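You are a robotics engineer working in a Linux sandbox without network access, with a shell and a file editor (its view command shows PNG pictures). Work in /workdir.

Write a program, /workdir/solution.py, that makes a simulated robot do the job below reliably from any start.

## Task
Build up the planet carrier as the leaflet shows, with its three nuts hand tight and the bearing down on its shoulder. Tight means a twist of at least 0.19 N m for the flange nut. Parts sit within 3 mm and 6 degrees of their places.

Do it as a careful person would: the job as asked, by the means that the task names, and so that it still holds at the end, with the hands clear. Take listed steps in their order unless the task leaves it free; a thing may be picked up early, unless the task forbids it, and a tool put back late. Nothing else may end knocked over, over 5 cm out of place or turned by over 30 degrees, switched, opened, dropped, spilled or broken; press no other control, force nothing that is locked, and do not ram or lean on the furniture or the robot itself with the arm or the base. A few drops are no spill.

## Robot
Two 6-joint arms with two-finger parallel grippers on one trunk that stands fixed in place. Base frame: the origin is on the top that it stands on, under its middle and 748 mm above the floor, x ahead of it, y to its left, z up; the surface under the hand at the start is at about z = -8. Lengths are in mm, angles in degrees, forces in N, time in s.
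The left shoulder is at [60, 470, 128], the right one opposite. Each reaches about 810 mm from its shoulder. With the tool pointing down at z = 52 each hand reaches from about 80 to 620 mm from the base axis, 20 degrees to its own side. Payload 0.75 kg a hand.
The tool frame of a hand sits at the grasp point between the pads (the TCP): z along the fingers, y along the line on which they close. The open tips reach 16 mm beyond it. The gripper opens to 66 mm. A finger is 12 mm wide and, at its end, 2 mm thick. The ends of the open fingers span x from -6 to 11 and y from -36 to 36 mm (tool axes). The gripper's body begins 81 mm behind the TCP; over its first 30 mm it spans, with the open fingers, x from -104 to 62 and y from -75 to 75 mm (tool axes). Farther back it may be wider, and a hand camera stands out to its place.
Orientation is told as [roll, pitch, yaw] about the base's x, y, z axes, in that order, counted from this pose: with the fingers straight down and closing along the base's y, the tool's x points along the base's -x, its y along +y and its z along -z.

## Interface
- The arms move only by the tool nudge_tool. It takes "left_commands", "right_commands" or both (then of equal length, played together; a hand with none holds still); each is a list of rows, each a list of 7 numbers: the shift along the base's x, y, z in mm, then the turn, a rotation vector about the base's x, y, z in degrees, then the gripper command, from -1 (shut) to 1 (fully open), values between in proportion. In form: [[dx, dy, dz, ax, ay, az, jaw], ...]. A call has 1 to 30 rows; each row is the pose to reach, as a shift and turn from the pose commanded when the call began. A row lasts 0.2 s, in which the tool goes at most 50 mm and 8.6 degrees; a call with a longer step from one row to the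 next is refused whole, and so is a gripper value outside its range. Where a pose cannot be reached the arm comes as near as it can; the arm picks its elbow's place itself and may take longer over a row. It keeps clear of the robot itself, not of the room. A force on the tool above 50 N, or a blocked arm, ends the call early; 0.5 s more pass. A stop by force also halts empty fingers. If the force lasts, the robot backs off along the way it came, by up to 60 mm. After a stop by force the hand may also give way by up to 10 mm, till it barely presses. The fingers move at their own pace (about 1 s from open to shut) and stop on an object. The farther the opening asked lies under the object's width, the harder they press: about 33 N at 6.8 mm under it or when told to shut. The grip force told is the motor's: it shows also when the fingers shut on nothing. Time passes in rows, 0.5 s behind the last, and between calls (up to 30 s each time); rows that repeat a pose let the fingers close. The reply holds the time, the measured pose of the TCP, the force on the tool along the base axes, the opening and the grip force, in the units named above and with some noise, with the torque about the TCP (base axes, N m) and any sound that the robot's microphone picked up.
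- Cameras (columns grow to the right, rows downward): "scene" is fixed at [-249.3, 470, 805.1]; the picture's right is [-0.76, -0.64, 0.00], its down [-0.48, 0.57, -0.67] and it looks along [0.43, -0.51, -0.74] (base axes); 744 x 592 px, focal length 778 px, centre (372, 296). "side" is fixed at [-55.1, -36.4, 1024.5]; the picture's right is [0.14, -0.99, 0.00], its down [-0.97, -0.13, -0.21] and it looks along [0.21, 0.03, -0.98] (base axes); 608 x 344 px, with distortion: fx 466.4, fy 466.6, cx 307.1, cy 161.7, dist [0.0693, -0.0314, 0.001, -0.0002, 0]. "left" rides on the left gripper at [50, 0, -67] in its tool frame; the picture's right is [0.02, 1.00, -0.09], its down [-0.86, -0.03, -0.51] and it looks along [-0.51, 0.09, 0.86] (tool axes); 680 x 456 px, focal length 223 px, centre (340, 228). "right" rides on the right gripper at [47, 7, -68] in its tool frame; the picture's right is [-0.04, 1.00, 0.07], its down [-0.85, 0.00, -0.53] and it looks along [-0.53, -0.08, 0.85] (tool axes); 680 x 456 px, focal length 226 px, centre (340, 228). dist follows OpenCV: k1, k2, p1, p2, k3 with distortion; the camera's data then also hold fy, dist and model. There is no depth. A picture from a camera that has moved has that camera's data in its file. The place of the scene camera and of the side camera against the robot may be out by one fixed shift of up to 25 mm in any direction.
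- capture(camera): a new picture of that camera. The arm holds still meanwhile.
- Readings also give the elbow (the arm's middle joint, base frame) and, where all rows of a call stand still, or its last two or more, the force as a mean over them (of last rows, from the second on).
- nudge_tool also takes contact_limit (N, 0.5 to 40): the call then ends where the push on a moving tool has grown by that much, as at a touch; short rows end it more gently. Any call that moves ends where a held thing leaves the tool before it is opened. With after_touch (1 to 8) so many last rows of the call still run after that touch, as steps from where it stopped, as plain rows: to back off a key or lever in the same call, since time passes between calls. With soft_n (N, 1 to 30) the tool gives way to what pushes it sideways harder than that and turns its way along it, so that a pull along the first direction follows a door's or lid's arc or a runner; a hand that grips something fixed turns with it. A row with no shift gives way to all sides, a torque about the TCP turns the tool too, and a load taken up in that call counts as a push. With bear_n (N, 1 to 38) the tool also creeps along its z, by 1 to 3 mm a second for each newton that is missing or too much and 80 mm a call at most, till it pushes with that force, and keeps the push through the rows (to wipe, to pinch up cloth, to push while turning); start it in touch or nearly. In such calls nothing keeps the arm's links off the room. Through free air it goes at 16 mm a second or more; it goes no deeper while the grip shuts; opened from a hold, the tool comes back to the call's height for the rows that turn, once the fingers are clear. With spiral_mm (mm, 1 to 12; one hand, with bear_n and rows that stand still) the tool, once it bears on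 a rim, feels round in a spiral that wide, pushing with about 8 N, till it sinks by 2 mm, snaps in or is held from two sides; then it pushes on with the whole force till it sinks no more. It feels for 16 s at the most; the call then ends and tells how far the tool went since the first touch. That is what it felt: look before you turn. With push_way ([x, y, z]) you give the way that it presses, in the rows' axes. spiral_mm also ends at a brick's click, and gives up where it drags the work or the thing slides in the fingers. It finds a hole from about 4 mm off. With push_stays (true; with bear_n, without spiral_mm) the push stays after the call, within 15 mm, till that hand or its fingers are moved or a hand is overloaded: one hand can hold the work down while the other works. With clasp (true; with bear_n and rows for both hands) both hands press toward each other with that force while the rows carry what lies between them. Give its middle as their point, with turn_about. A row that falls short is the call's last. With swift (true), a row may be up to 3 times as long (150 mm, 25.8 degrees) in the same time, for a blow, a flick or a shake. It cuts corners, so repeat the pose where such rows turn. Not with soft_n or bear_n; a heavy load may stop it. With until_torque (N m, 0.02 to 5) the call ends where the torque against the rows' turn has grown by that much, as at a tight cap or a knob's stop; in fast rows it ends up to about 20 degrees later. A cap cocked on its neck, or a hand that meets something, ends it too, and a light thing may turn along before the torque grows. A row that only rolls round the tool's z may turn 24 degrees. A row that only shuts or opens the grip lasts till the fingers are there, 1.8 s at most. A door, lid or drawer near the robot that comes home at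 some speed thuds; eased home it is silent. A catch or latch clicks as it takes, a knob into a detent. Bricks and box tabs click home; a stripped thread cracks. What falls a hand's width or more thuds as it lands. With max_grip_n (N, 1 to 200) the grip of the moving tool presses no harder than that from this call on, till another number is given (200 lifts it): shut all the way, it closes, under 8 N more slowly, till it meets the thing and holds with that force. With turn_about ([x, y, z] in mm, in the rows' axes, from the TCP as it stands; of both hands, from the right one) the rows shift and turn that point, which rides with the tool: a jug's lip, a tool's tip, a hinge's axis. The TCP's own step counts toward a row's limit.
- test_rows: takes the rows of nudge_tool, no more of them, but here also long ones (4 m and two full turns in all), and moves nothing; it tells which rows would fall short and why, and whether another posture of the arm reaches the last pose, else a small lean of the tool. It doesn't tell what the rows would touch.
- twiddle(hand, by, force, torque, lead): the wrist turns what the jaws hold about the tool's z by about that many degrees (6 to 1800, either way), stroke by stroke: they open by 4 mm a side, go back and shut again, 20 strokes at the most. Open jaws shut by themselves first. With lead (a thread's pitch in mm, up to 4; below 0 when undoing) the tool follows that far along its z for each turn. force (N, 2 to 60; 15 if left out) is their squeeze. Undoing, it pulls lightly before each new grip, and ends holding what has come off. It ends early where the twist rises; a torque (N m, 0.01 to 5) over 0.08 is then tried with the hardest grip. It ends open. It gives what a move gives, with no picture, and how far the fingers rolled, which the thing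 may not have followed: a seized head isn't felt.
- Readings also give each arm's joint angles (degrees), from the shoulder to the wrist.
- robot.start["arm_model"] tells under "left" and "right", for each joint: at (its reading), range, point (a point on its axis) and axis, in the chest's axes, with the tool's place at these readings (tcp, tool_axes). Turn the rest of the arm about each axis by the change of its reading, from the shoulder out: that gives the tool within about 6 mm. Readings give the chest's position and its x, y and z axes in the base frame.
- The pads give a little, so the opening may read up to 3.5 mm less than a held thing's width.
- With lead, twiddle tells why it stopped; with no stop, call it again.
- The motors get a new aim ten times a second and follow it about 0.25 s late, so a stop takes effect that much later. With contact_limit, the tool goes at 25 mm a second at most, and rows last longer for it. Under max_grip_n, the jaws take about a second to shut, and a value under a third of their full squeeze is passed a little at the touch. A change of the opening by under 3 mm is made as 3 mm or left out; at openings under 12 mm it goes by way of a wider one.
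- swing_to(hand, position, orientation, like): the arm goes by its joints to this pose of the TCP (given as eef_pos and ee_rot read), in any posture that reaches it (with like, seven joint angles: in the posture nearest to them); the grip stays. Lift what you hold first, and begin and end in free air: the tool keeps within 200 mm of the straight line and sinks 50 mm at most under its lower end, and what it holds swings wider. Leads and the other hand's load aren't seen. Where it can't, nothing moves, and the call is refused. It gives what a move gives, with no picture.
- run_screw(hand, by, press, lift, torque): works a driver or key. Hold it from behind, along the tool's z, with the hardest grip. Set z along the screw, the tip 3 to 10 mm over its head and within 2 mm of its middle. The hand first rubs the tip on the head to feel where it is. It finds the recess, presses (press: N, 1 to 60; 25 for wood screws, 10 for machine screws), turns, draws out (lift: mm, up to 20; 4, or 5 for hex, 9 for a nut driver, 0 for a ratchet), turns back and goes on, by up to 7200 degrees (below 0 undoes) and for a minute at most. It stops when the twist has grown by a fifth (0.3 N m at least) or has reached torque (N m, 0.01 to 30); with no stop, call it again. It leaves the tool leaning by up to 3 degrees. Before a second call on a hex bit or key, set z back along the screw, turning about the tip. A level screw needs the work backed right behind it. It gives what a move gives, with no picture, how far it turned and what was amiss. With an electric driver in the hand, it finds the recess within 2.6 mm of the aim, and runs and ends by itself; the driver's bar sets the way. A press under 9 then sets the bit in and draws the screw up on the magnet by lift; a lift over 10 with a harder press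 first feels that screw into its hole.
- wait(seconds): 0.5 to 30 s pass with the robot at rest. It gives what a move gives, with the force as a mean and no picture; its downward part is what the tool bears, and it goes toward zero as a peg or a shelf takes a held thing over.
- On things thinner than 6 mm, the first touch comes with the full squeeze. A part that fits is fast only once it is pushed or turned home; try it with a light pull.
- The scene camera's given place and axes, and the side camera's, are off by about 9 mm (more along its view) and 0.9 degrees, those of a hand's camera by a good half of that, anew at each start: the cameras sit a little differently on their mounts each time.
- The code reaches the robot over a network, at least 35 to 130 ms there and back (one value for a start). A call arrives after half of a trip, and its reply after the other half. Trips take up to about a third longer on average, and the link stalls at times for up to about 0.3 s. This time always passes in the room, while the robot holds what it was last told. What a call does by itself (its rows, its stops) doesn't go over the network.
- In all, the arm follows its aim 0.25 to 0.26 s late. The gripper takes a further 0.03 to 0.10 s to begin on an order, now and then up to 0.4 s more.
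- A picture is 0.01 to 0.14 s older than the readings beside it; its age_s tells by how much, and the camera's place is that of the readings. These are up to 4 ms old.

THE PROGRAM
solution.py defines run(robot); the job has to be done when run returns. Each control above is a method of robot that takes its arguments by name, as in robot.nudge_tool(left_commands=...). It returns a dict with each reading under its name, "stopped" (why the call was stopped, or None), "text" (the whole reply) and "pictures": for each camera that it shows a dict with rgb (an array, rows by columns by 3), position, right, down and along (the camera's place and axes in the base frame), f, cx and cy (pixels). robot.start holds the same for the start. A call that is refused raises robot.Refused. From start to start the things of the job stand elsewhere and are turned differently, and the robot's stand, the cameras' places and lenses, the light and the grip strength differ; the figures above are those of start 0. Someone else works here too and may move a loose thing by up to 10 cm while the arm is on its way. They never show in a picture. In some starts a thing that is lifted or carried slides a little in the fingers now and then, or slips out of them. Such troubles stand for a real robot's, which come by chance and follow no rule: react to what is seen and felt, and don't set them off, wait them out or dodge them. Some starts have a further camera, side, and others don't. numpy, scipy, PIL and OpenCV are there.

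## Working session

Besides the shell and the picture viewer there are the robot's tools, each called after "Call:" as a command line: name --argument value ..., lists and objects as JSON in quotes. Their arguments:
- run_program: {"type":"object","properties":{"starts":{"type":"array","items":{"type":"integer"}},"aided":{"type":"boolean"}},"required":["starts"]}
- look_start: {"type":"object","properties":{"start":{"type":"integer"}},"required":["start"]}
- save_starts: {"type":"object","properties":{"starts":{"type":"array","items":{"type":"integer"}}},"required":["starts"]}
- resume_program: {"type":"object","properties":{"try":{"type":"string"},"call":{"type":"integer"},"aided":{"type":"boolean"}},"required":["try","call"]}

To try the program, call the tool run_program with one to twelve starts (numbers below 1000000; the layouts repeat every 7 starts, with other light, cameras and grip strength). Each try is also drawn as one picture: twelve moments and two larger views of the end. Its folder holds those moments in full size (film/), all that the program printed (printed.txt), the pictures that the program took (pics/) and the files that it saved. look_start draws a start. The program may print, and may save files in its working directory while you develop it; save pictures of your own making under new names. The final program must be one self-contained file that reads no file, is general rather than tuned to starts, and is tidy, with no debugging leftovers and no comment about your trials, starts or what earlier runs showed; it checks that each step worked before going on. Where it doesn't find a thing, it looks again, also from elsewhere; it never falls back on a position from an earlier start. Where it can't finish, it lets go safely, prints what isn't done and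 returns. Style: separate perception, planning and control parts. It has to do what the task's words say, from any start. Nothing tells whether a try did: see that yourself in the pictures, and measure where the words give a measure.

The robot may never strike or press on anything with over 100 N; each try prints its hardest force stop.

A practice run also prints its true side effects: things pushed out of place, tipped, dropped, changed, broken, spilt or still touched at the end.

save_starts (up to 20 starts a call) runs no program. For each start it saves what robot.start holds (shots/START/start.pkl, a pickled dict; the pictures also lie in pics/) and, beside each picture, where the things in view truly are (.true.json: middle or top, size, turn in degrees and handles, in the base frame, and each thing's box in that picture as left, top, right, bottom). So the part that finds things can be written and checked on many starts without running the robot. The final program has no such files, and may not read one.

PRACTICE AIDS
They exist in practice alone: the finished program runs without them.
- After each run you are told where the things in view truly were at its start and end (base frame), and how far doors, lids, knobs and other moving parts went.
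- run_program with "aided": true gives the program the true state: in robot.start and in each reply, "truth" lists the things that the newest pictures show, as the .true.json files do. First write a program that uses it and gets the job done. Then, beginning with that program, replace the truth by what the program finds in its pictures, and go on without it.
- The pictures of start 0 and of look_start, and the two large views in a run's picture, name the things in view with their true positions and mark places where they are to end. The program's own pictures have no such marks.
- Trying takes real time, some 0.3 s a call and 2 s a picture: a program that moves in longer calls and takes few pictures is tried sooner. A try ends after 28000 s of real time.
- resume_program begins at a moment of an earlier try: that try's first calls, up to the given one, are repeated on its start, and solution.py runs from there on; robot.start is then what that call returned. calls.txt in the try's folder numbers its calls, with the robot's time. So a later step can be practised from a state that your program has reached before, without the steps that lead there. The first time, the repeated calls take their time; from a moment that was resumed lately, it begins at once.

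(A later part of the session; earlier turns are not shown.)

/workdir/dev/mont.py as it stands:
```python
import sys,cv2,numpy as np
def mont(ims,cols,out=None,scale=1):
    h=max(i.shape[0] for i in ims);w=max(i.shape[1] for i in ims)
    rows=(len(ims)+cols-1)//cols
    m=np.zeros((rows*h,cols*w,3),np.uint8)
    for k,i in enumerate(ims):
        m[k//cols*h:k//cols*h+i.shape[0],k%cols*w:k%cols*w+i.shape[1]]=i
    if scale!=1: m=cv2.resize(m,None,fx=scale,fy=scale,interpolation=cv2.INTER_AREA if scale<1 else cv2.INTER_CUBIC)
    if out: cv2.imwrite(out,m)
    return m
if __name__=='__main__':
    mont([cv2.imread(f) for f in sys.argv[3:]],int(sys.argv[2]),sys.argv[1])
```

```bash
cd /workdir && cat src/30_vision.py src/40_scene.py
```

```text
# ==================================================================================================
# Perception: edges in the hands' pictures
# ==================================================================================================

OPPONENT_COLOURS = np.float32([[0.33, 0.34, 0.33], [1, -1, 0], [0.5, 0.5, -1]])
FAINT_EDGE = 0.04


def sample(image, pixels):
    """The image at an array of pixel positions."""
    grid = pixels.reshape(len(pixels), -1, 2).astype(np.float32)
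    values = cv2.remap(image, grid[..., 0], grid[..., 1], cv2.INTER_LINEAR,
                       borderMode=cv2.BORDER_REPLICATE)
    return values.reshape(pixels.shape[:-1] + image.shape[2:])


def edge_field(image, faint):
    """Each pixel's edge direction as a vector at the doubled angle, of length 1 where clear."""
    gx, gy = cv2.Sobel(image, cv2.CV_32F, 1, 0) / 8, cv2.Sobel(image, cv2.CV_32F, 0, 1) / 8
    xx, yy, xy = (np.einsum("ijk,ijk->ij", a, b) for a, b in ((gx, gx), (gy, gy), (gx, gy)))
    return np.dstack([xx - yy, 2 * xy]) / (xx + yy + faint ** 2)[..., None]


def doubled(normals):
    x, y = normals[..., 0], normals[..., 1]
    return np.stack([x * x - y * y, 2 * x * y], axis=-1)


class View:
    """A picture from a hand's camera, with the joint angles at which it was taken."""

    def __init__(self, picture, chain, q, opening):
        self.chain, self.q, self.opening = chain, q, opening
        self.focal = picture["f"]
        self.centre = np.array([picture["cx"], picture["cy"]]) - 0.5
        smooth = cv2.GaussianBlur(np.asarray(picture["rgb"], np.float32), (0, 0), 0.6)
        self.image = cv2.transform(np.log(smooth + 20), OPPONENT_COLOURS)
        self.field = cv2.GaussianBlur(edge_field(self.image, 0.03), (0, 0), 1.0)
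        self.tool, self.camera = chain.tool(q), chain.camera(q)
        covered = np.zeros(self.image.shape[:2], np.uint8)
        for finger in fingers(opening):
            corners = np.clip(self.project(finger, chain.mount()), -20000, 20000)
            cv2.fillPoly(covered, [np.round(corners).astype(np.int32)], 1)
        covered[[0, -1]] = covered[:, [0, -1]] = 1
        self.free = 1 - cv2.dilate(covered, np.ones((7, 7), np.uint8))

    def project(self, points, camera=None):
        seen = (camera or self.camera).inverse().apply(points)
        return self.centre + self.focal * seen[..., :2] / np.maximum(seen[..., 2:], 0.1)

    def normals(self, points, tangents, camera=None):
        along = self.project(points + 0.1 * tangents, camera) - self.project(points, camera)
        return unit(np.c_[-along[:, 1], along[:, 0]] + 1e-12)

    def gradient(self, points, normals, camera=None):
        """Pixels that each edge point moves along its normal per mm of shift."""
        camera = camera or self.camera
        seen = camera.inverse().apply(points)
        depthwise = -(normals * seen[:, :2]).sum(axis=1) / seen[:, 2]
        return (self.focal / seen[:, 2:] * np.c_[normals, depthwise]) @ camera.R.T

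    def faces(self, part):
        """Whether the part lies in the picture and steeply enough below the camera."""
        pixel = self.project(part.pose.p)
        inside = (np.abs(pixel - self.centre) < self.centre + part.radius).all()
        return inside and unit(self.camera.p - part.pose.p)[2] > 0.6

    def edges_of(self, part, others=()):
        """The part's edge points that this view shows, and their normals in the picture."""
        eye = self.camera.p
        points, tangents = part.shape.outline(part.local(eye))
        points, tangents = part.point(points), tangents @ part.pose.R.T
        shown = (sample(self.free, self.project(points)) > 0) & ~part.hides(points, eye, -0.05)
        for other in others:
            if other is not part and apart(other.pose.p, part.pose.p) < 160:
                shown &= ~other.hides(points, eye, 1.0)
        return points[shown], self.normals(points[shown], tangents[shown])

    def _profiles(self, pixels, normals, reach):
        steps = np.arange(-reach - 0.5, reach + 0.51, 0.5)
        line = pixels[:, None] + normals[:, None] * steps[:, None]
        aside = 0.6 * np.c_[-normals[:, 1], normals[:, 0]][:, None]
        one, two = sample(self.image, line + aside), sample(self.image, line - aside)
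        mean = (one + two) / 2
        across = np.linalg.norm(mean[:, 2:] - mean[:, :-2], axis=2)
        return steps[1:-1], across, np.linalg.norm(one - two, axis=2)[:, 1:-1] / 1.2

    def nearest_edges(self, pixels, normals, spread):
        """How far along each normal the picture has an edge, and how much that counts."""
        steps, across, along = self._profiles(pixels, normals, np.ceil(2 * spread + 1))
        clear = np.maximum(across - along, 0)[:, 1:-1]
        clear *= (across[:, 1:-1] >= across[:, 2:]) & (across[:, 1:-1] > across[:, :-2])
        best = (clear * np.exp(-0.5 * (steps[1:-1] / (1.5 * spread)) ** 2)).argmax(axis=1)
        rows = np.arange(len(best))
        before, peak, after = (across[rows, best + i] for i in range(3))
        between = np.clip((after - before) / np.maximum(2 * peak - before - after, 1e-6), -1, 1)
        offset, strength = steps[best + 1] + 0.25 * between, clear[rows, best] ** 2
        return offset, strength / (strength + FAINT_EDGE ** 2) / (1 + (offset / spread) ** 2)

    def evidence(self, part, others=()):
        """For each shown edge point: 1 if the picture has that edge, about 0 if not."""
        points, normals = self.edges_of(part, others)
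        if len(points) < 8:
            return np.zeros(0)
        _, across, along = self._profiles(self.project(points), normals, 0.5)
        return ((across ** 2 - along ** 2) / (across ** 2 + along ** 2 + FAINT_EDGE ** 2)).mean(1)

    def match(self, part, others, spread):
        """Edge points, their gradients, the offsets to the picture's edges and the weights."""
        points, normals = self.edges_of(part, others)
        if len(points) < 8:
            return None
        offset, weight = self.nearest_edges(self.project(points), normals, spread)
        crowding = np.minimum(1, 130 / np.linalg.norm(points - self.camera.p, axis=1))
        return points, self.gradient(points, normals), offset, weight * crowding

    def from_above(self, corner, size, z, pitch):
        """The edge field on the level plane z, with `pitch` mm a pixel, and where it is valid."""
        lens = np.array([[self.focal, 0, self.centre[0]], [0, self.focal, self.centre[1]], UP])
        origin = np.r_[corner, z] - self.camera.p
        warp = lens @ self.camera.R.T @ np.column_stack([(pitch, 0, 0), (0, pitch, 0), origin])
        flags = cv2.INTER_LINEAR | cv2.WARP_INVERSE_MAP
        plane = cv2.warpPerspective(self.image, warp, size, flags=flags)
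        x, y = origin[0] + pitch * np.arange(size[0]), origin[1] + pitch * np.arange(size[1])
        steep = np.add.outer(y * y, x * x) < (1.2 * origin[2]) ** 2
        valid = np.float32(cv2.warpPerspective(self.free, warp, size, flags=flags) * steep)
        return edge_field(plane, 0.03) * valid[..., None], valid


# ==================================================================================================
# Perception: finding and measuring parts
# ==================================================================================================

ON_TABLE = np.array([30.0, 30.0, 0.3, 0.1 * DEG, 0.1 * DEG, 1.0])


def agreement(part, views, others=()):
    """How well the pictures bear out a part at its pose: about 0.6 if it is there, 0 if not."""
    values = np.concatenate([view.evidence(part, others) for view in views])
    return values.sum() / (len(values) + 4)


def align(part, views, others, shifts, turns=(0.0,)):
    """The part under that one of the shifts and turns about its axis which fits best."""
    best, best_score = part, -np.inf
    for turn in turns:
        turned = part.at(part.pose @ Pose.upright((0, 0, 0), turn))
        scores, count = np.zeros(len(shifts)), 4
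        for view in views:
            points, normals = view.edges_of(turned, others)
            if len(points) >= 8:
                field = sample(view.field, view.project(points + shifts[:, None]))
                scores += np.einsum("ijk,jk->i", field, doubled(normals))
                count += len(points)
        scores = scores / count - 1e-4 * np.linalg.norm(shifts, axis=1)
        if scores.max() > best_score:
            best, best_score = turned.at(turned.pose.shifted(shifts[scores.argmax()])), scores.max()
    return best


def level_shifts(reach, pitch=1.0):
    steps = np.arange(-reach, reach + pitch / 2, pitch)
    return np.array([(x, y, 0.0) for x in steps for y in steps])


def all_turns(shape):
    if shape.period is None:
        return (0.0,)
    return np.arange(-shape.period / 2, shape.period / 2, max(1.1 / shape.radius, 2.5 * DEG))


def fit(part, views, others=(), spread=ON_TABLE, expected=None, axes=np.eye(3),
        blurs=(2.0, 1.5, 1.0, 1.0)):
    """The part moved onto the pictures' edges, within `spread` (along `axes`) of `expected`."""
    expected = expected or part.pose
    basis = np.kron(np.eye(2), axes)
    prior = basis @ np.diag(np.asarray(spread) ** -2.0) @ basis.T
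    for blur in blurs:
        normal, right = prior.copy(), prior @ part.pose.step_to(expected)
        for view in views:
            matched = view.match(part, others, blur)
            if matched:
                points, gradient, offset, weight = matched
                rows = np.c_[gradient, np.cross(points - part.pose.p, gradient)]
                normal += rows.T @ (rows * weight[:, None])
                right += rows.T @ (offset * weight)
        part = part.at(part.pose.stepped(np.linalg.solve(normal, right)))
    return part


def locate(part, views, others=(), reach=4.0):
    """An upright part, measured anew near where it was, and how well the pictures bear it out."""
    others = [other for other in others if other is not part]
    part = align(part, views, others, level_shifts(reach), all_turns(part.shape))
    part = fit(part, views, others)
    return part, agreement(part, views, others)


def ring_response(view, shape, scale, table, corner, size, pitch):
    """For each place on the table: the weighted sum of how well the shape's marks show there."""
    response, shown = 0.0, 0.0
    total = sum(abs(weight) for _, _, weight in shape.marks)
    for height in {mark[1] for mark in shape.marks}:
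        field, valid = view.from_above(corner, size, table + height * scale, pitch)
        marks = [(r * scale / pitch, w / total) for r, z, w in shape.marks if z == height]
        steps = np.arange(-int(max(marks)[0]) - 3, int(max(marks)[0]) + 4)
        offsets = np.stack(np.meshgrid(steps, steps), axis=-1) + 1e-9
        bands = [np.exp(-0.5 * ((np.linalg.norm(offsets, axis=2) - r) / 0.7) ** 2) for r, _ in marks]
        bands = np.float32(sum(w * band / band.sum() for band, (_, w) in zip(bands, marks)))
        kernel = np.float32(doubled(unit(offsets))) * bands[..., None]
        response += sum(cv2.filter2D(field[..., i], -1, kernel[..., i]) for i in (0, 1))
        shown += cv2.filter2D(valid, -1, np.abs(bands))
    return cv2.dilate(response, np.ones((3, 3), np.uint8)), shown


def spot(shape, views, scale, table, area, count, pitch=1.0):
    """The `count` places in an area (x, y, x, y) where the shape most seems to stand."""
    margin = shape.radius * scale + 4
    corner = np.subtract(area[:2], margin)
    size = tuple(int(n) for n in (np.add(area[2:], margin) - corner) / pitch)
    response, shown = 0.0, 0.0
    for view in views:
        one, seen = ring_response(view, shape, scale, table, corner, size, pitch)
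        response, shown = response + one, shown + seen
    score = cv2.GaussianBlur(response / (shown + 0.4), (0, 0), 0.8)
    rows, columns = np.nonzero((score >= cv2.dilate(score, np.ones((11, 11), np.uint8)))
                               & (score > 0.05))
    best = np.argsort(-score[rows, columns])[:count]
    return [Part(shape, Pose.upright(np.r_[corner + pitch * np.array([x, y]), table]), scale)
            for x, y in zip(columns[best], rows[best])]


# ==================================================================================================
# Perception: the scene, and the arms' calibration on it
# ==================================================================================================

VIEW_SPREAD = np.repeat([0.25, 0.05 * DEG], 3)
UNCALIBRATED = np.repeat([20.0, 5 * DEG], 3)
WORK_AREA = (-60.0, -520.0, 400.0, 520.0)
SEEN = 0.3


def camera_rows(points, gradient, eye):
    """Pixels that edge points move along their normals when the camera shifts and turns."""
    return -np.c_[gradient, np.cross(points - eye, gradient)]


def finger_edges(opening):
    points, tangents = [], []
    for finger in fingers(opening):
        for first, last, count in FINGER_EDGES:
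            points.append(np.linspace(finger[first], finger[last], count + 2)[1:-1])
            tangents.append(np.tile(unit(finger[last] - finger[first]), (count, 1)))
    return np.vstack(points), np.vstack(tangents)


def fit_freely(part, view, reach):
    """A big part as one view shows it, whose camera may be far from where it is thought to be."""
    level = level_shifts(reach, 2.0)
    rises = np.arange(-(reach // 8), reach // 8 + 1) * 4.0
    shifts = np.vstack([level + unit(view.camera.p - part.pose.p) * rise for rise in rises])
    turns = all_turns(part.shape) if reach < 8 else np.radians([0, -3, 3, -6, 6])
    part = align(part, [view], (), shifts, turns)
    part = fit(part, [view], spread=UNCALIBRATED, blurs=(4, 3, 3, 2, 2, 1.5, 1, 1))
    return part, agreement(part, [view])


class Scene:
    """What is known: the table's height, the kit's size, the parts and the arms' errors."""

    def __init__(self, chains):
        self.chains = list(chains)
        self.table, self.scale, self.parts = -8.0, 1.0, []
        for chain in self.chains:
            chain.errors[:] = 0

    def all(self, shape):
        return [part for part in self.parts if part.shape is shape]

    @property
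    def carrier(self):
        return self.parts[0]

    def discover_carrier(self, view):
        """Looks for the carrier in one view of an arm that need not be calibrated."""
        trials = [fit_freely(part, view, 2.0)
                  for scale in np.arange(0.86, 1.16, 0.03)
                  for part in spot(CARRIER, [view], scale, self.table, WORK_AREA, 2, pitch=2.0)]
        part, score = max(trials, key=lambda trial: trial[1], default=(None, 0))
        if score < SEEN:
            return False
        self.scale = part.scale
        self.parts = [part.at(Pose.upright(np.r_[part.pose.p[:2], self.table], part.pose.yaw))]
        view.camera = self.carrier.pose @ part.pose.inverse() @ view.camera
        return True

    def register(self, view):
        """Places a view's camera by the carrier; False if the view does not show it."""
        best, best_score = None, SEEN
        for reach in (8.0, 32.0):
            part, score = fit_freely(self.carrier, view, reach)
            if score > best_score:
                best, best_score = part, score
            if score > 0.5:
                break
        if best:
            view.camera = self.carrier.pose @ best.pose.inverse() @ view.camera
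        return best is not None

    def misfit(self, view):
        """How far the carrier seems to shift if the camera is put where the arm's model has it."""
        seen = view.camera.inverse().apply(self.carrier.pose.p)
        return np.linalg.norm(view.chain.camera(view.q).apply(seen) - self.carrier.pose.p)

    def adjust(self, views, blurs):
        """Bundle adjustment: fits the cameras, the arms' errors and the scene to all views."""
        spread = np.concatenate([Chain.ERROR_SPREAD] * len(self.chains) + [(8.0, 0.08)]
                                + [(30.0, 30.0, 0.5)] * len(self.parts))
        for blur in blurs:
            state = np.concatenate([chain.errors for chain in self.chains]
                                   + [(self.table + 8, self.scale - 1), [0] * 3 * len(self.parts)])
            normal, right, solved = np.diag(spread ** -2.0), -state / spread ** 2, []
            for view in views:
                system = self._equations(view, blur, len(spread))
                system = system.T @ system
                solved.append(np.linalg.solve(system[:6, :6], system[:6, 6:]))
                reduced = system[6:-1, 6:] - system[6:-1, :6] @ solved[-1]
                normal, right = normal + reduced[:, :-1], right + reduced[:, -1]
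            step = np.linalg.solve(normal, right)
            for view, camera in zip(views, solved):
                view.camera = view.camera.stepped(camera @ np.r_[-step, 1])
            self._apply(step)

    def _equations(self, view, blur, count):
        """Weighted rows of one view: its camera's step, the common unknowns, the wanted value."""
        errors = len(Chain.ERROR_SPREAD)
        own, common = 6 + errors * self.chains.index(view.chain), 6 + errors * len(self.chains)
        tie = np.zeros((6, count + 7))
        tie[:, :6] = np.eye(6)
        tie[:, own:own + errors] = -view.chain.error_jacobian(view.q)
        tie[:, -1] = view.camera.step_to(view.chain.camera(view.q))
        blocks = [tie / VIEW_SPREAD[:, None]]

        mount, (points, tangents) = view.chain.mount(), finger_edges(view.opening)
        normals = view.normals(points, tangents, mount)
        offset, weight = view.nearest_edges(view.project(points, mount), normals, 2 * blur)
        rows = np.zeros((len(points), count + 7))
        gradient = view.gradient(points, normals, mount)
        rows[:, own + errors - 6:own + errors] = camera_rows(points, gradient, mount.p)
        rows[:, -1] = offset
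        blocks.append(rows * np.sqrt(0.005 * weight)[:, None])

        for index, part in enumerate(self.parts):
            matched = view.faces(part) and view.match(part, self.parts, blur)
            if matched and (len(self.parts) == 1 or agreement(part, [view], self.parts) > 0.2):
                points, gradient, offset, weight = matched
                arms, first = points - part.pose.p, common + 2 + 3 * index
                rows = np.zeros((len(points), count + 7))
                rows[:, :6] = camera_rows(points, gradient, view.camera.p)
                rows[:, common] = gradient[:, 2]
                rows[:, common + 1] = (gradient * arms).sum(1) / self.scale * (index == 0)
                rows[:, first:first + 3] = np.c_[gradient[:, :2], np.cross(arms, gradient)[:, 2]]
                rows[:, -1] = offset
                blocks.append(rows * np.sqrt(weight)[:, None])
        return np.vstack(blocks)

    def _apply(self, step):
        for chain in self.chains:
            chain.errors, step = chain.errors + step[:len(chain.errors)], step[len(chain.errors):]
        self.table, self.scale = self.table + step[0], self.scale + step[1]
        for part, (x, y, turn) in zip(self.parts, step[2:].reshape(-1, 3)):
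            part.pose, part.scale = part.pose.stepped(np.r_[x, y, step[0], 0, 0, turn]), self.scale

    def detect(self, shape, views, count, area=WORK_AREA):
        """Up to `count` parts of a shape that stand on the table and are not yet in the scene."""
        trials = []
        for part in spot(shape, views, self.scale, self.table, area, 3 * len(self.parts) + 6):
            if self._has_room(part, self.parts):
                near = [view for view in views if view.faces(part)]
                trials += [locate(part, near, self.parts, 2.0)] if near else []
        found = []
        for part, score in sorted(trials, key=lambda trial: -trial[1]):
            if score > SEEN and len(found) < count and self._has_room(part, found):
                found.append(part)
        return found

    def follow(self, part, view, hidden_by=(), trust=1.0):
        """Measures a part anew; returns how far it has moved, or None if it is not to be seen."""
        others = [other for other in self.parts if other is not part] + list(hidden_by)
        level = Pose.upright(np.r_[part.pose.p[:2], self.table], part.pose.yaw)
        spread = np.r_[trust, trust, ON_TABLE[2:5], trust / part.radius]
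        stayed = fit(part.at(level), [view], others, spread)
        found, score = stayed, agreement(stayed, [view], others)
        moved, moved_score = locate(part.at(level), [view], others, 6.0)
        if moved_score > score + 0.08:
            found, score = moved, moved_score
        P('follow', part.shape.name, found.pose.p - part.pose.p, round(wrap(found.pose.yaw - part.pose.yaw) / DEG, 1), round(score, 2), round(moved_score, 2)); draw(view, [found] + others, 'follow')  #dev
        if score < SEEN:
            return None
        distance, part.pose = apart(found.pose.p, part.pose.p), found.pose
        return distance

    def seat_pose(self, place, height):
        return Pose.upright(self.carrier.point((*place, height)), self.carrier.pose.yaw)

    def on_seat(self, fitting, place, view):
        """The part that a view shows on or above a seat, and its foot's height; else two Nones."""
        part = Part(fitting.shape, self.seat_pose(place, fitting.seat), self.scale)
        rises = np.arange(-2, fitting.entry - fitting.seat + 4, 0.5) * self.scale
        turns = (0.0,) if fitting.shape is COVER else all_turns(fitting.shape)
        part = align(part, [view], self.parts, np.outer(rises, UP), turns)
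        part = fit(part, [view], self.parts, np.r_[0.15, 0.15, 3.0, 0.2 * DEG, 0.2 * DEG, 0.1])
        score, height = agreement(part, [view], self.parts), self.carrier.local(part.pose.p)[2]
        P('on_seat', part.shape.name, round(height - fitting.seat, 2), round(score, 2)); draw(view, [part, self.carrier], 'seat')  #dev
        return (part, height) if score > SEEN else (None, None)

    @staticmethod
    def _has_room(part, others):
        return all(apart(part.pose.p, other.pose.p) > part.radius + other.radius - 5
                   for other in others)


def measure_hold(part, hold, view):
    """A held part's pose in the tool, which it may have left by sliding; None if it isn't seen."""
    big = part.shape is COVER
    tilt = (2.0 if big else 0.1) * DEG
    before = part.at(view.tool @ hold)
    turns = all_turns(part.shape) if not big else np.radians(np.arange(-20, 21, 2))
    slid = align(before, [view], (), np.outer(np.arange(-10, 16, 0.5), UP), turns)
    slid = fit(slid, [view], (), np.r_[0.3, 0.3, 3.0, tilt, tilt, 0.1])
    score = agreement(slid, [view])
    P('hold', part.shape.name, view.tool.R.T @ (slid.pose.p - before.pose.p), view.tool.R.T @ before.pose.step_to(slid.pose)[3:] / DEG, round(agreement(before, [view]), 2), round(score, 2)); draw(view, [slid], 'hold')  #dev
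    return view.tool.inverse() @ slid.pose if score > SEEN else None
```

```bash
cd /workdir && cat src/50_plan.py src/60_arm.py
```

```text
# ==================================================================================================
# Planning
# ==================================================================================================

HOVER = 32.0
FINGER_ROOM = 14.0
GRIP_X = 3.0
WIDE_OPEN = 66.0
LEANS = (0, -8, 8, -16, 16, -24, 24, 32)
MAST = [(0, 0, 58, 62), (0, 0, 50, 138), (-15, 0, 40, 200), (-40, 0, 40, 270), (-70, 0, 40, 340)]
FINGER_SECTIONS = np.array([(-70, -32, 24, 8, 40), (-40, -22, 20, 5, 26), (-10, -11, 14, 2, 12),
                            (16, -2, 9, 0, 2)], float)  # z, then the spans in x and in y


def finger_points():
    layers = []
    for z in np.linspace(-70, 16, 15):
        x0, x1, y0, y1 = (np.interp(z, FINGER_SECTIONS[:, 0], c) for c in FINGER_SECTIONS.T[1:])
        layers.append(box_points(np.linspace(x0, x1, 5), np.linspace(y0, y1, 3), [z]))
    return np.vstack(layers)


FINGER_POINTS = finger_points()
BODY_POINTS = np.vstack([
    box_points(np.linspace(-104, 62, 7), np.linspace(-75, 75, 7), (-81, -110)),
    box_points((-125, -50, 0, 50), (-50, 0, 50), (-150,)),
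    box_points((-50, 0, 50), (-50, 0, 50), (-200,)),
    box_points((35, 55, 75), (-22, 0, 22), (-58, -90))])


class Move(NamedTuple):
    """An arm, the part that it takes, and the tool's yaw at both ends and its lean."""
    chain: Chain
    part: Part
    yaw: float
    lean: float
    last_yaw: float


class Planner:
    """Chooses poses and routes that the arms reach and that keep clear of everything."""

    def __init__(self, scene):
        self.scene = scene

    def clearance(self, tool, opening, ignore=()):
        """The gripper's least distance from the parts, the robot's stand and the unseen room."""
        finger = FINGER_POINTS + (0, opening / 2, 0)
        points = tool.apply(np.vstack([finger, finger * (1, -1, 1), BODY_POINTS]))
        columns = list(MAST)
        for chain in self.scene.chains:
            columns += [(*chain.shoulder[:2], 110, 25), (*chain.shoulder[:2], 65, 150)]
        for part in self.scene.parts:
            if part not in ignore:
                for x, y, radius, _, top in part.shape.solids:
                    x, y, top = part.point((x, y, top))
                    columns.append((x, y, radius * part.scale, top))
        columns = np.array([column for column in columns if column[3] > points[:, 2].min()] + MAST)
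        beside = apart(points[:, None, :2], columns[:, :2]) - columns[:, 2]
        return min(np.maximum(beside, points[:, 2:] - columns[:, 3]).min(), self._room(points))

    def _room(self, points):
        """The table is free among the parts; beyond them things may rise like a leaning board."""
        around = np.array([heading(a)[:2] for a in np.arange(12) * np.pi / 6])
        free = [part.pose.p[:2] + around * (part.radius + 30) for part in self.scene.parts]
        free += [chain.shoulder[:2] + around * 200 for chain in self.scene.chains]
        hull = cv2.convexHull(np.float32(np.vstack(free)))[:, 0]
        outward = unit(np.roll(hull, -1, axis=0) - hull) @ [[0, -1], [1, 0]]
        beyond = ((points[:, None, :2] - hull) * outward).sum(axis=2).max(axis=1)
        return (0.7 * (points[:, 2] - self.scene.table) - beyond).min()

    @staticmethod
    def home(chain):
        position = np.array([190.0, 0.62 * chain.shoulder[1], 200.0])
        return tool_pose(position, azimuth(position - chain.shoulder))

    def viewpoint(self, chain, target, height, turn=0.0, lean=0.0, roll=0.0):
        """A tool pose whose camera sees `target`; `turn` counts from the way the arm points."""
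        yaw = azimuth(target - chain.shoulder) + turn
        tool = tool_pose((0, 0, self.scene.table + height), yaw, lean, roll)
        camera = tool @ chain.mount()
        sight = camera.R @ (0, -0.35, 1)
        seen = camera.p + sight * (self.scene.table - camera.p[2]) / sight[2]
        return tool.shifted((target - seen) * (1, 1, 0))

    def is_safe(self, chain, tool, opening, margin=12.0):
        return chain.solve(tool) is not None and self.clearance(tool, opening) > margin

    def calibration_poses(self, chain):
        """Views of the carrier in which each wrist joint takes several angles."""
        variants = itertools.cycle([(150, 5, 0), (105, -8, 14), (125, 20, -14), (100, 0, 0),
                                    (135, 16, 16), (115, -6, -16)])
        poses = [self.viewpoint(chain, self.scene.carrier.pose.p, height, *np.radians([turn, *tilt]))
                 for turn, (height, *tilt) in zip(np.linspace(-120, 120, 16), variants)]
        return [pose for pose in poses if self.is_safe(chain, pose, WIDE_OPEN)]

    def survey_poses(self, chain, targets, turn=0.0):
        """For each target the lowest safe view from above."""
        poses = []
        for target in targets:
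            choices = (self.viewpoint(chain, np.r_[target, 0], height, turn + more * DEG, 12 * DEG)
                       for height in (140, 180, 220) for more in (0, 40, -40, 80, -80))
            poses += itertools.islice((p for p in choices if self.is_safe(chain, p, WIDE_OPEN)), 1)
        return poses

    def route(self, chain, q, goal, opening):
        """Waypoints from the present pose up, across and down to the goal."""
        level = self.scene.table + max([part.height for part in self.scene.parts] + [65]) + 58
        start, end = (pose.shifted(UP * max(level - pose.p[2], 0)) for pose in (chain.tool(q), goal))
        higher = [pose.shifted(UP * max(level + 60 - pose.p[2], 0)) for pose in (start, end)]
        best, best_clearance = None, -np.inf
        for between in ([], higher, [self.home(chain)], [higher[0], self.home(chain), higher[1]]):
            waypoints = [start, *between, end]
            path = chain.path(q, waypoints + [goal], 40.0, 8 * DEG)
            if path:
                tools = [tool for tool in map(chain.tool, path) if tool.p[2] > level - 1]
                clearance = min(self.clearance(tool, opening) for tool in tools)
                if clearance > best_clearance + 2:
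                    best, best_clearance = waypoints + [goal], clearance
                if clearance > 15:
                    break
        if best is None:
            raise Failure("the arm has no way there")
        return best

    def open_width(self, fitting):
        return min(fitting.width * self.scene.scale + FINGER_ROOM, WIDE_OPEN)

    def grip_pose(self, foot, tips, yaw, lean=0.0, across=GRIP_X):
        """The tool around an upright part, with its fingertips `tips` above the part's foot."""
        tool = tool_pose((0, 0, 0), yaw, lean)
        middle = foot + UP * (tips * self.scene.scale + 5 + 5 * abs(lean))
        return tool.shifted(middle - tool.apply((across, 0, FINGER_TIP - 5)))

    def merit(self, chain, tool, rise, opening, ignore=()):
        """How good a pose is that the tool comes down to from `rise` above; -inf if it won't do."""
        room = self.clearance(tool, opening, ignore)
        if room < 2:
            return -np.inf
        q, above = chain.solve(tool), chain.solve(tool.shifted(UP * rise))
        if q is None or above is None or above[2] < 32 * DEG or abs(q[5]) > 160 * DEG:
            return -np.inf
        return min(room, 9.0) - abs(q[5])

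    def best_grip(self, chain, pose, fitting, lean, ignore=()):
        """The best way to stand around a part at a pose: its merit and the tool's yaw."""
        yaws = pose.yaw + np.radians(np.arange(0, 360, 60 if fitting.shape is NUT else 10))
        return max((self.merit(chain, self.grip_pose(pose.p, fitting.tips, yaw, lean), 90.0,
                               self.open_width(fitting), ignore), yaw) for yaw in yaws)

    def plan_move(self, fitting, parts, target, leans=LEANS):
        """Which arm takes which of the parts to the target pose, and how; None if there's no way."""
        for lean in np.radians(leans):
            moves = []
            for chain in self.scene.chains:
                arrival, last_yaw = self.best_grip(chain, target, fitting, lean)
                for part in parts if arrival > -np.inf else ():
                    departure, yaw = self.best_grip(chain, part.pose, fitting, lean, [part])
                    if departure > -np.inf:
                        moves.append((departure + arrival, Move(chain, part, yaw, lean, last_yaw)))
            if moves:
                return max(moves, key=lambda move: move[0])[1]
        return None

    def free_spots(self, part):
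        """Roomy places on the table, those first that lie on a short way to the carrier."""
        spots = box_points(np.arange(40, 300, 15), np.arange(-330, 331, 15), [self.scene.table])
        others = [(other.pose.p, other.radius) for other in self.scene.parts if other is not part]
        room = np.min([apart(spots, p) - r for p, r in others + [(np.zeros(3), 100)]], axis=0)
        way = apart(spots, part.pose.p) + 2 * apart(spots, self.scene.carrier.pose.p)
        return [Pose.upright(spots[i], part.pose.yaw) for i in np.argsort(way)
                if room[i] > part.radius + 28 and self._room(spots[i:i + 1]) > part.radius + 30]

    def holding_pose(self, chain, part, hold, target, yaw):
        """The tool's pose that has a held part upright at the target, at about the given yaw."""
        turn = wrap(yaw + np.pi - (target @ hold.inverse()).yaw)
        if part.shape is COVER:
            turn -= wrap(turn, COVER.period)
        return target @ Pose.upright((0, 0, 0), turn) @ hold.inverse()

    def roll_range(self, chain, q, opening):
        """The angles between which the last joint can roll without the gripper meeting anything."""
        ends = []
        for way in (-1, 1):
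            end = q[5]
            for angle in np.arange(q[5], way * 161 * DEG, way * 10 * DEG):
                if self.clearance(chain.tool(np.r_[q[:5], angle]), opening) < 2:
                    break
                end = angle
            ends.append(end)
        return ends


# ==================================================================================================
# Control
# ==================================================================================================

class Arm:
    """Moves one arm.  Its joints are soft and stick, so it is steered by what they read."""

    STIFFNESS = np.repeat([200e3, 30e3], 3)  # N mm per radian

    def __init__(self, robot, hand):
        self.robot, self.hand = robot, hand
        self.chain = Chain(robot.start["arm_model"][hand], robot.start["chest position"])
        self._read(robot.start)
        self.aim, self.lead = self.q.copy(), np.zeros(6)
        self.asked_opening = WIDE_OPEN
        self.chain.told_mount = self.told.inverse() @ read_camera(robot.start["pictures"][hand])

    def _read(self, reply):
        self.told = read_tool(reply, self.hand)
        angles = np.radians(reply[self.hand + "_joint angles"])[MOVING_JOINTS]
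        self.q = self.chain.joints_of(self.told, angles)
        self.opening = reply[self.hand + "_opening"]
        self.force = np.array(reply[self.hand + "_ft_force"])
        self.twist = reply[self.hand + "_torque"][2]
        self.stopped = reply["stopped"]

    @property
    def tool(self):
        return self.chain.tool(self.q)

    def look(self):
        picture = self.robot.capture(camera=self.hand)["pictures"][self.hand]
        self.q = self.chain.joints_of(read_camera(picture) @ self.chain.told_mount.inverse(), self.q)
        return View(picture, self.chain, self.q, self.opening)

    def _send(self, aims, **options):
        """One call that leads the arm through the given joint aims."""
        start = self.chain.told_tool(self.aim)
        steps = [start.step_to(self.chain.told_tool(aim)) for aim in aims]
        jaw = 2 * self.asked_opening / WIDE_OPEN - 1
        rows = [np.round(np.r_[step[:3], step[3:] / DEG, jaw], 4).tolist() for step in steps]
        self._read(self.robot.nudge_tool(**{self.hand + "_commands": rows}, **options))
        self.aim = (self.q if self.stopped else aims[-1]).copy()
        if self.stopped: P('STOP', self.stopped)  #dev

    def glide(self, waypoints, stride=35.0):
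        """Moves along straight lines through the waypoints, and ends within some mm of the last."""
        path = self.chain.path(self.aim, waypoints, stride, 7.5 * DEG)
        if path is None:
            raise Failure("a pose is out of reach")
        path.append(path[-1])
        for chunk in np.array_split(path, 1 + len(path) // 22):
            self._send(chunk)
            if self.stopped:
                raise Failure("the %s arm was stopped: %s" % (self.hand, self.stopped))

    def miss(self, goal, tip):
        """Where a point of the tool is, counted from where it is at the goal."""
        return self.tool.apply(tip) - goal.apply(tip)

    def step(self, goal, tip, drop, firmly=False):
        """Sinks by `drop` and steers `tip` toward the plumb line through its goal.

        The wrist sticks least, so it does the fine steering.
        """
        wanted = self.chain.solve(goal.shifted(UP * self.miss(goal, tip)[2]), self.q)
        if wanted is None:
            raise Failure("a pose is out of reach")
        miss, jacobian = wanted - self.q, self.chain.jacobian(self.q, self.tool.apply(tip))
        change = miss * np.r_[[0.6 if firmly else 0.15] * 3, 0, 0, 0.6]
        sideways = (jacobian @ (0.7 * miss - 0.5 * change))[:2]
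        change[3:5] = np.linalg.solve(jacobian[:2, 3:5], sideways)
        change += np.linalg.solve(jacobian, [0, 0, -drop, 0, 0, 0])
        self._send([self.aim + change / 2, self.aim + change])

    def descend(self, goal, tip, tolerance=0.6):
        """Sinks along the plumb line to about the goal, ever slower; False if it meets something."""
        unloaded = self.force[2]
        for _ in range(40):
            miss = self.miss(goal, tip)
            height, off = miss[2], np.hypot(*miss[:2])
            if -2.0 < height < 1.0 and off < tolerance:
                break
            if self.force[2] - unloaded > 9.0:
                return False
            if height < 1.0:
                tolerance += 0.08
            drop = np.clip(height / 3, 1.5, 8) if height >= 1.0 else 0.6 * height
            self.step(goal, tip, drop, height > 10 or off > 2.5)
        return True

    def _give(self, force, tip):
        """How far the joints' aims must lead for the tip to press down with a force."""
        return -force * self.chain.jacobian(self.q, self.tool.apply(tip))[2] / self.STIFFNESS

    def press(self, tip, depth, force):
        """Pushes straight down till the tip has sunk by `depth` or no longer sinks under `force`."""
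        start, self.lead, unloaded, push = self.tool, self.aim - self.q, self.force[2], 0.0
        sunk = 0.0
        for _ in range(40):
            ahead = min(2.5 if sunk < 6 else 5.0, depth + 1.5 - sunk)
            aim = self.chain.solve(start.shifted(-UP * (sunk + ahead)), self.q)
            if aim is None:
                break
            self._ease_to(aim + self.lead + self._give(push, tip), 2)
            before, sunk, load = sunk, -self.miss(start, tip)[2], self.force[2] - unloaded
            P('  press', self.miss(start, tip).round(1), round(push, 1), self.force, self.opening)  #dev
            if self.stopped or sunk > depth or (load > force and sunk < before + 0.5):
                break
            if sunk < before + 0.6 * ahead:
                push = min(push + np.clip(0.6 * (force + 1.5 - load), -3, 2 + push / 2), 1.3 * force)
            else:
                push = max(push - 1.0, 0.0)
        return sunk

    def relax(self):
        """Takes the load off after pressing."""
        self._ease_to(self.q + self.lead, 4)

    def _ease_to(self, aim, rows, **options):
        self._send(np.linspace(self.aim, aim, rows + 1)[1:], **options)

    def roll(self, angle, pace, drop=0.0, **options):
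        """Turns the last joint, by `pace` a row, while the tool sinks by `drop`."""
        change = np.linalg.solve(self.chain.jacobian(self.q, self.tool.p), [0, 0, -drop, 0, 0, 0])
        change[5] += angle
        calls = 1 + int(abs(angle) / min(165 * DEG, 29 * pace))
        for _ in range(calls):
            self._ease_to(self.aim + change / calls, 1 + int(abs(angle) / calls / pace), **options)
            if self.stopped:
                return

    def rest(self):
        """Holds still, so that force and torque are read as means."""
        self._send([self.aim] * 4)

    def rise(self, height):
        self.glide([self.chain.tool(self.aim).shifted(UP * height)], 10.0)

    def set_opening(self, opening):
        self.asked_opening = min(opening, WIDE_OPEN)
        for _ in range(6):
            before = self.opening
            self._send([self.aim] * 3)
            if min(abs(self.opening - before), abs(self.opening - self.asked_opening) / 3) < 0.5:
                return
```

```bash
cd /workdir && cat src/70_job.py dev/off.py dev/res.py
```

```text
# ==================================================================================================
# The job
# ==================================================================================================

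FINGERTIPS = np.array([GRIP_X, 0.0, 12.0])
GRIP_HOLDS = 12.0  # N along the fingers that a part takes without sliding
THREAD_PITCH = 1.3
TIGHT = 0.36  # N m as read, of which the wrist's friction is about 0.06


class Job:
    def __init__(self, robot):
        self.robot = robot
        self.arms = [Arm(robot, hand) for hand in HANDS]
        self.scene = Scene(arm.chain for arm in self.arms)
        self.planner = Planner(self.scene)
        self.to_do = [(fitting, place) for fitting in LEAFLET for place in fitting.places]
        self.busy = None
        self.lost_at = None

    def run(self):
        for arm in self.arms:
            arm.glide([self.planner.home(arm.chain)])
        self.get_bearings()
        while self.to_do:
            self.mount_somehow(*self.to_do[0])
            self.to_do.pop(0)
        self.use(None)

    # ---- moving about ----------------------------------------------------------------------------

    def use(self, arm):
        """Only one arm is out at a time."""
        if self.busy not in (None, arm):
            self.travel(self.busy, self.planner.home(self.busy.chain))
        self.busy = arm

    def travel(self, arm, goal):
        self.use(arm)
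        route = self.planner.route(arm.chain, arm.aim, goal, arm.opening)
        arm.glide(route, 35.0 if arm.asked_opening else 22.0)

    def arm_of(self, chain):
        return next(arm for arm in self.arms if arm.chain is chain)

    # ---- looking about ---------------------------------------------------------------------------

    def get_bearings(self):
        views, overview = [], []
        for arm in self.arms:
            self.calibrate(arm, views)
            overview += self.survey(arm)
        for shape, count in KIT.items():
            if shape is not CARRIER:
                self.scene.parts += self.scene.detect(shape, overview, count)
        self.scene.adjust(views + overview, (2, 1.5, 1, 1))
        dev_bearings(self, views, overview)  #dev

    def calibrate(self, arm, views):
        if not self.scene.parts:
            self.travel(arm, self.planner.viewpoint(arm.chain, np.array([200., 0, 0]), 200, 0, 0.2))
            views.append(arm.look())
            if not self.scene.discover_carrier(views[0]):
                raise Failure("the carrier is not to be seen")
        self.use(arm)
        for pose in self.planner.calibration_poses(arm.chain):
            arm.glide([pose])
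            view = arm.look()
            if self.scene.register(view):
                views.append(view)
                self.scene.adjust(views, (1.5,))
        self.scene.adjust(views, (3, 2, 1.5, 1))

    def survey(self, arm, targets=None, turn=0.0):
        side = np.sign(arm.chain.shoulder[1])
        if targets is None:
            targets = np.multiply([(280, 110), (170, 110), (50, 120), (50, 230), (160, 230),
                                   (280, 230), (290, 360), (270, 450), (180, 350), (80, 320)],
                                  (1, side))
        views = []
        arm.asked_opening = WIDE_OPEN
        for pose in self.planner.survey_poses(arm.chain, targets, turn):
            self.travel(arm, pose)
            views.append(arm.look())
        return views

    def search(self, shape):
        """Looks for a part: first around where one went missing, then all over the table."""
        rounds = [(arm, None, turn * DEG) for turn in (0, 50) for arm in self.arms]
        if self.lost_at is not None:
            arm = min(self.arms, key=lambda arm: apart(arm.chain.shoulder, self.lost_at))
            around = self.lost_at[:2] + 55 * np.array([(0, 0), (1, 1), (1, -1), (-1, -1), (-1, 1)])
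            rounds = [(arm, around, 0.0), (arm, around, -50 * DEG)] + rounds
        for arm, targets, turn in rounds:
            found = self.scene.detect(shape, self.survey(arm, targets, turn), 1)
            P('search', shape.name, [p.pose.p for p in found])  #dev
            if found:
                self.scene.parts += found
                return
        raise Failure("no %s is to be seen" % shape.name)

    def forget(self, part, place):
        if part in self.scene.parts:
            self.scene.parts.remove(part)
        self.lost_at = place

    def confirm(self, arm, part, leeway):
        """Looks whether a part still stands where it did."""
        moved = self.scene.follow(part, arm.look(), trust=2.0)
        if moved is None:
            self.forget(part, part.pose.p)
        if moved is None or moved > leeway:
            raise Failure("the %s has moved" % part.shape.name)

    # ---- taking and putting ----------------------------------------------------------------------

    def take(self, move, fitting):
        """Picks a part up; returns its pose in the tool."""
        arm, part = self.arm_of(move.chain), move.part
        across = 0.0 if part.shape is NUT and not move.lean else GRIP_X
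        P('TAKE', self.robot.n, arm.hand, part.shape.name, part.pose.p, np.array(move[2:]) / DEG)  #dev

        def grip(rise=0.0):
            pose = self.planner.grip_pose(part.pose.p, fitting.tips, move.yaw, move.lean, across)
            return pose.shifted(UP * rise)

        over_top = part.height - fitting.tips * part.scale + 6
        arm.asked_opening = self.planner.open_width(fitting)
        self.travel(arm, grip(over_top + 22))
        self.confirm(arm, part, 4.0)
        arm.descend(grip(over_top), FINGERTIPS, 2.0)
        self.confirm(arm, part, 1.5)
        if not arm.descend(grip(), FINGERTIPS, 0.8):
            raise Failure("the fingers met something beside the %s" % part.shape.name)
        arm.set_opening(0.0)
        P('shut', arm.miss(grip(), FINGERTIPS), arm.opening - fitting.width * part.scale)  #dev
        if not self.holds(arm, fitting):
            raise Failure("the fingers missed the %s" % part.shape.name)
        self.confirm(arm, part, 5.0)
        hold = arm.tool.inverse() @ part.pose
        self.forget(part, part.pose.p)
        arm.rise(25.0)
        return hold

    def holds(self, arm, fitting):
        return -4.0 < arm.opening - fitting.width * self.scene.scale < 2.0

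    def check_hold(self, arm, fitting, part, hold, view):
        hold = measure_hold(part, hold, view) if self.holds(arm, fitting) else None
        if hold is None:
            raise Failure("the %s has slipped" % part.shape.name)
        return hold

    def relay(self, fitting):
        """Moves a part that can't go straight to its seat to a better place on the table."""
        part = self.scene.all(fitting.shape)[0]
        for spot_pose in self.planner.free_spots(part)[:12]:
            move = self.planner.plan_move(fitting, [part], spot_pose)
            if move:
                break
        else:
            raise Failure("no hand can get at the %s" % part.shape.name)
        arm, hold = self.arm_of(move.chain), self.take(move, fitting)
        P('RELAY', spot_pose.p)  #dev
        for height in (HOVER, 3.0):
            goal = self.planner.holding_pose(arm.chain, part, hold, spot_pose, move.last_yaw)
            if height == HOVER:
                self.travel(arm, goal.shifted(UP * height))
                hold = self.check_hold(arm, fitting, part, hold, arm.look())
            else:
                arm.descend(goal.shifted(UP * height), hold.p, 3.0)
        arm.press(hold.p, 6.0, 3.0)
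        arm.relax()
        part.pose = Pose.upright(np.r_[(arm.tool @ hold).p[:2], self.scene.table],
                                 (arm.tool @ hold).yaw)
        self.scene.parts.append(part)
        arm.set_opening(self.planner.open_width(fitting))
        arm.rise(part.height + 10)
        self.confirm(arm, part, 6.0)

    # ---- mounting --------------------------------------------------------------------------------

    def mount_somehow(self, fitting, place):
        for attempt in range(4):
            try:
                return self.mount(fitting, place)
            except Failure as trouble:
                P('FAILURE', self.robot.n, trouble); print(self.robot.n, trouble)  #dev
                if attempt == 3:
                    raise
                self.recover(fitting)

    def recover(self, fitting):
        arm = self.busy
        draw(arm.look(), [], 'trouble')  #dev
        if arm.asked_opening == 0 and arm.opening > 5:
            raise Failure("still holding")
        if arm.asked_opening == 0:
            self.lost_at = arm.tool.p
        arm.set_opening(self.planner.open_width(fitting))

    def mount(self, fitting, place):
        scene, seat = self.scene, self.scene.seat_pose(place, fitting.seat)
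        if not scene.all(fitting.shape):
            self.search(fitting.shape)
        leans = (0,) if fitting.shape is NUT else LEANS
        move = self.planner.plan_move(fitting, scene.all(fitting.shape), seat, leans)
        if move is None:
            self.relay(fitting)
            move = self.planner.plan_move(fitting, scene.all(fitting.shape), seat, leans)
        if move is None:
            raise Failure("no hand can bring the %s to its seat" % fitting.shape.name)
        arm = self.arm_of(move.chain)
        self.insert(arm, fitting, place, move, self.take(move, fitting))
        if fitting.shape is NUT:
            self.screw_down(arm, fitting, place)
        arm.set_opening(self.planner.open_width(fitting))
        arm.rise(move.part.height - fitting.tips * scene.scale + 16)
        self.press_home(arm, fitting, place)
        scene.carrier.shape = scene.carrier.shape.joined(fitting.shape, np.r_[place, fitting.seat])

    def insert(self, arm, fitting, place, move, hold):
        """Brings a held part over its seat and pushes it on as far as the grip allows."""
        scene, part = self.scene, move.part

        def over_entry(height):
            entry = scene.seat_pose(place, fitting.entry).shifted(UP * height)
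            return self.planner.holding_pose(arm.chain, part, hold, entry, move.last_yaw)

        def look(trust):
            nonlocal hold
            view = arm.look()
            hold = self.check_hold(arm, fitting, part, hold, view)
            if part.shape is not COVER:
                scene.follow(scene.carrier, view, [part.at(view.tool @ hold)], trust)
            return view

        self.travel(arm, over_entry(HOVER + 8))
        for attempt in range(4):
            look(1.0)
            arm.descend(over_entry(12.0), hold.p, 2.0)
            look(0.5)
            arm.descend(over_entry(2.0), hold.p)
            P('above', self.robot.n, arm.miss(over_entry(0), hold.p), (arm.q / DEG).round())  #dev
            way = arm.miss(over_entry(0.0), hold.p)[2] + (fitting.entry - fitting.seat) * scene.scale
            sunk = arm.press(hold.p, way + 1.0, 5.0 if part.shape is NUT else GRIP_HOLDS)
            arm.relax()
            P('pressed', round(way - sunk, 1))  #dev
            view = arm.look()
            if part.shape is not COVER:
                scene.follow(scene.carrier, view, [part.at(view.tool @ hold)], 0.5)
            _, height = scene.on_seat(fitting, place, view)
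            if height is not None and height < fitting.entry - 2.5:
                return
            P('RETRY'); print(self.robot.n, 'retry', part.shape.name)  #dev
            arm.rise(sunk + 25)
        raise Failure("the %s does not go on" % part.shape.name)

    def inspect(self, arm, fitting, place):
        """The part on a seat, and how far it stands above its place."""
        scene, view = self.scene, arm.look()
        expected = Part(fitting.shape, scene.seat_pose(place, fitting.seat), scene.scale)
        if fitting.shape is not COVER:
            scene.follow(scene.carrier, view, [expected])
        part, height = scene.on_seat(fitting, place, view)
        if part is None:
            raise Failure("the %s is not on its seat" % fitting.shape.name)
        return part, (height - fitting.seat) * scene.scale

    def press_home(self, arm, fitting, place):
        """Presses on a part with the fingertips if it stands proud; on the bearing in any case."""
        opening, face = fitting.face
        for attempt in range(4):
            part, proud = self.inspect(arm, fitting, place)
            if proud < 1.5 and (attempt or fitting.shape is not BEARING):
                return
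            P('TAMP', proud); print('tamp', part.shape.name, round(proud, 1))  #dev
            touch = self.planner.grip_pose(part.pose.p, face, arm.tool.yaw + np.pi)
            arm.set_opening(opening * self.scene.scale)
            arm.descend(touch.shifted(UP * 3), FINGERTIPS)
            sunk = arm.press(FINGERTIPS, proud + 7, 34.0)
            P('tamped', arm.miss(touch, FINGERTIPS))  #dev
            arm.relax()
            arm.rise(part.height - face * part.scale + 20)
            arm.set_opening(self.planner.open_width(fitting))
        raise Failure("the %s does not go home" % fitting.shape.name)

    def screw_down(self, arm, fitting, place):
        """Runs a held nut down its stud, stroke by stroke, and tightens it."""
        clockwise = np.sign(arm.chain.jacobian(arm.q, arm.tool.p)[5, 5]) * -1
        opening = self.planner.open_width(fitting) - 2
        first, last = self.planner.roll_range(arm.chain, arm.q, opening)[::int(clockwise)]
        P('range', first / DEG, last / DEG)  #dev
        proud, pitch = 10.0, THREAD_PITCH * self.scene.scale
        for _ in range(40):
            stroke = last - arm.aim[5]
            arm.roll(stroke, (22 if proud > 2 else 10) * DEG, pitch * abs(stroke) / (2 * np.pi),
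                     until_torque=0.12)
            snug = bool(arm.stopped)
            P('stroke', self.robot.n, round(arm.q[5] / DEG), arm.force, arm.twist, arm.opening)  #dev
            arm.set_opening(opening)
            back = (arm.q[5] - first) * clockwise // NUT.period
            if snug:
                back = min(back, 1) * ((last - arm.q[5]) * clockwise < 70 * DEG)
            arm.roll(-clockwise * back * NUT.period, 22 * DEG)
            proud = self.regrip(arm, fitting, place, GRIP_X if snug else 0.0)
            if snug and self.tighten(arm, clockwise):
                return
        raise Failure("a nut does not get tight")

    def regrip(self, arm, fitting, place, across):
        """Takes a nut on its stud by its flats; returns how far it still stands proud."""
        for _ in range(4):
            nut, proud = self.inspect(arm, fitting, place)
            yaw = arm.tool.yaw + np.pi + wrap(nut.pose.yaw - arm.tool.yaw, NUT.period)
            goal = self.planner.grip_pose(nut.pose.p, fitting.tips + 0.5, yaw, 0.0, across)
            arm.descend(goal, FINGERTIPS, 0.9)
            arm.set_opening(0.0)
            P('regrip', arm.miss(goal, FINGERTIPS), goal.step_to(arm.tool)[3:] / DEG, arm.opening)  #dev
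            if self.holds(arm, fitting):
                return proud
            arm.set_opening(self.planner.open_width(fitting))
            arm.rise(6.0)
        raise Failure("the fingers don't get hold of a nut")

    def tighten(self, arm, clockwise):
        """Turns the nut on in small steps, leaning on it so that the carrier stays put."""
        arm.press(FINGERTIPS, 4.0, 12.0)
        tight = False
        for _ in range(30):
            arm.roll(clockwise * 2 * DEG, 2 * DEG)
            P(' tighten', round(arm.q[5] / DEG, 1), arm.tool.p.round(1), arm.force, arm.twist, arm.opening)  #dev
            if arm.twist > TIGHT:
                arm.rest()
                tight = arm.twist > TIGHT - 0.03
                P(' rest', arm.twist)  #dev
            if tight or arm.stopped:
                break
        arm.relax()
        return tight


def run(robot):
    Job(robot).run()
"""offline helpers: load(run) -> L, chains, scene, mk(i) view of call i"""
import sys,pickle,time; sys.path.insert(0,'/workdir/dev')
from lib import *
from mont import mont
np.set_printoptions(precision=2,suppress=True,linewidth=220)
SH={s.name:s for s in KIT}
def load(run,state=None):
    L=pickle.load(open(f'/workdir/runs/{run}/log.pkl','rb')); st=L[0][2]
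    A,table,scale,parts,model=pickle.load(open(f'/workdir/runs/{state or run}/state.pkl','rb'))[:5]
    ch={h:Chain(model[h],st['chest position']) for h in HANDS}; S=Scene(ch.values())
    for h,a in zip(HANDS,A): ch[h].errors=a[0]; ch[h].told_mount=Pose(a[1],a[2])
    S.table,S.scale=table,scale; S.parts=[Part(SH[n],Pose(R,p),scale) for n,R,p in parts]
    def qof(i,h):
        rd=next(d for _,_,d in L[i::-1] if 'left_eef_pos' in d)
        return ch[h].joints_of(read_tool(rd,h),np.radians(rd[h+'_joint angles'])[MOVING_JOINTS]),rd
    def mk(i):
        h=L[i][1]['camera']; q,rd=qof(i,h)
        v=View(L[i][2]['pictures'][h],ch[h],q,rd[h+'_opening']); v.rgb=np.asarray(L[i][2]['pictures'][h]['rgb']); v.n=i; v.hand=h
        return v
    mk.q=qof; mk.all=[i for i,l in enumerate(L) if l[0]=='capture' and l[1]['camera'] in HANDS]
    return L,ch,S,mk
def draw(view,parts,k=2,others=None,crop=None):
    im=cv2.resize(np.ascontiguousarray(view.rgb[...,::-1]),None,fx=k,fy=k,interpolation=cv2.INTER_CUBIC)
    for p in parts:
        pts,_=view.edges_of(p,parts if others is None else others)
        if len(pts):
            for u in (view.project(pts)+.5)*k-.5: cv2.circle(im,tuple(int(v) for v in np.round(u*8)),8,(0,255,0),-1,cv2.LINE_AA,3)
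    if crop is not None:
        c,w=crop; u=(view.project(np.array(c))+.5)*k
        im=cv2.getRectSubPix(im,(w,w),(float(int(u[0]))+.5,float(int(u[1]))+.5))
    return im
def moves(L,ch,h,aim,qof):
    """per nudge of hand h: i, aim, q, tau (Nm)"""
    c=ch[h]; T=c.told_tool(aim); out=[]; e=c.errors
    for i,(n,k,d) in enumerate(L):
        if n=='nudge_tool' and h+'_commands' in k:
            r=np.array(k[h+'_commands'][-1]); T=T.stepped(np.r_[r[:3],r[3:6]*DEG]); q=qof(i,h)[0]
            c.errors=e*0; a=c.solve(T,q); J=c.jacobian(q,c.tool(q).p); c.errors=e
            tau=-J.T@np.r_[np.array(d[h+'_ft_force'])/1000,d[h+'_torque']]
            out.append((i,a,q,tau,J))
    return out
def travel(arm,pl,goal): arm.glide(pl.route(arm.chain,arm.aim,goal,arm.opening))
def restore(robot,run):
    A,table,scale,parts,model=pickle.load(open(f'/workdir/runs/{run}/state.pkl','rb'))[:5]
    pic=dict(right=[1,0,0],down=[0,1,0],along=[0,0,1],position=[0,0,0])
    robot.start=dict(robot.start,arm_model=model,pictures=dict(left=pic,right=pic))
    arms=[Arm(robot,h) for h in HANDS]; S=Scene(a.chain for a in arms); SH={s.name:s for s in KIT}
    for a,x in zip(arms,A): a.chain.errors=x[0]; a.chain.told_mount=Pose(x[1],x[2]); a.aim=x[3]
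    S.table,S.scale=table,scale; S.parts=[Part(SH[n],Pose(R,p),scale) for n,R,p in parts]
    return arms,S,Planner(S)
```

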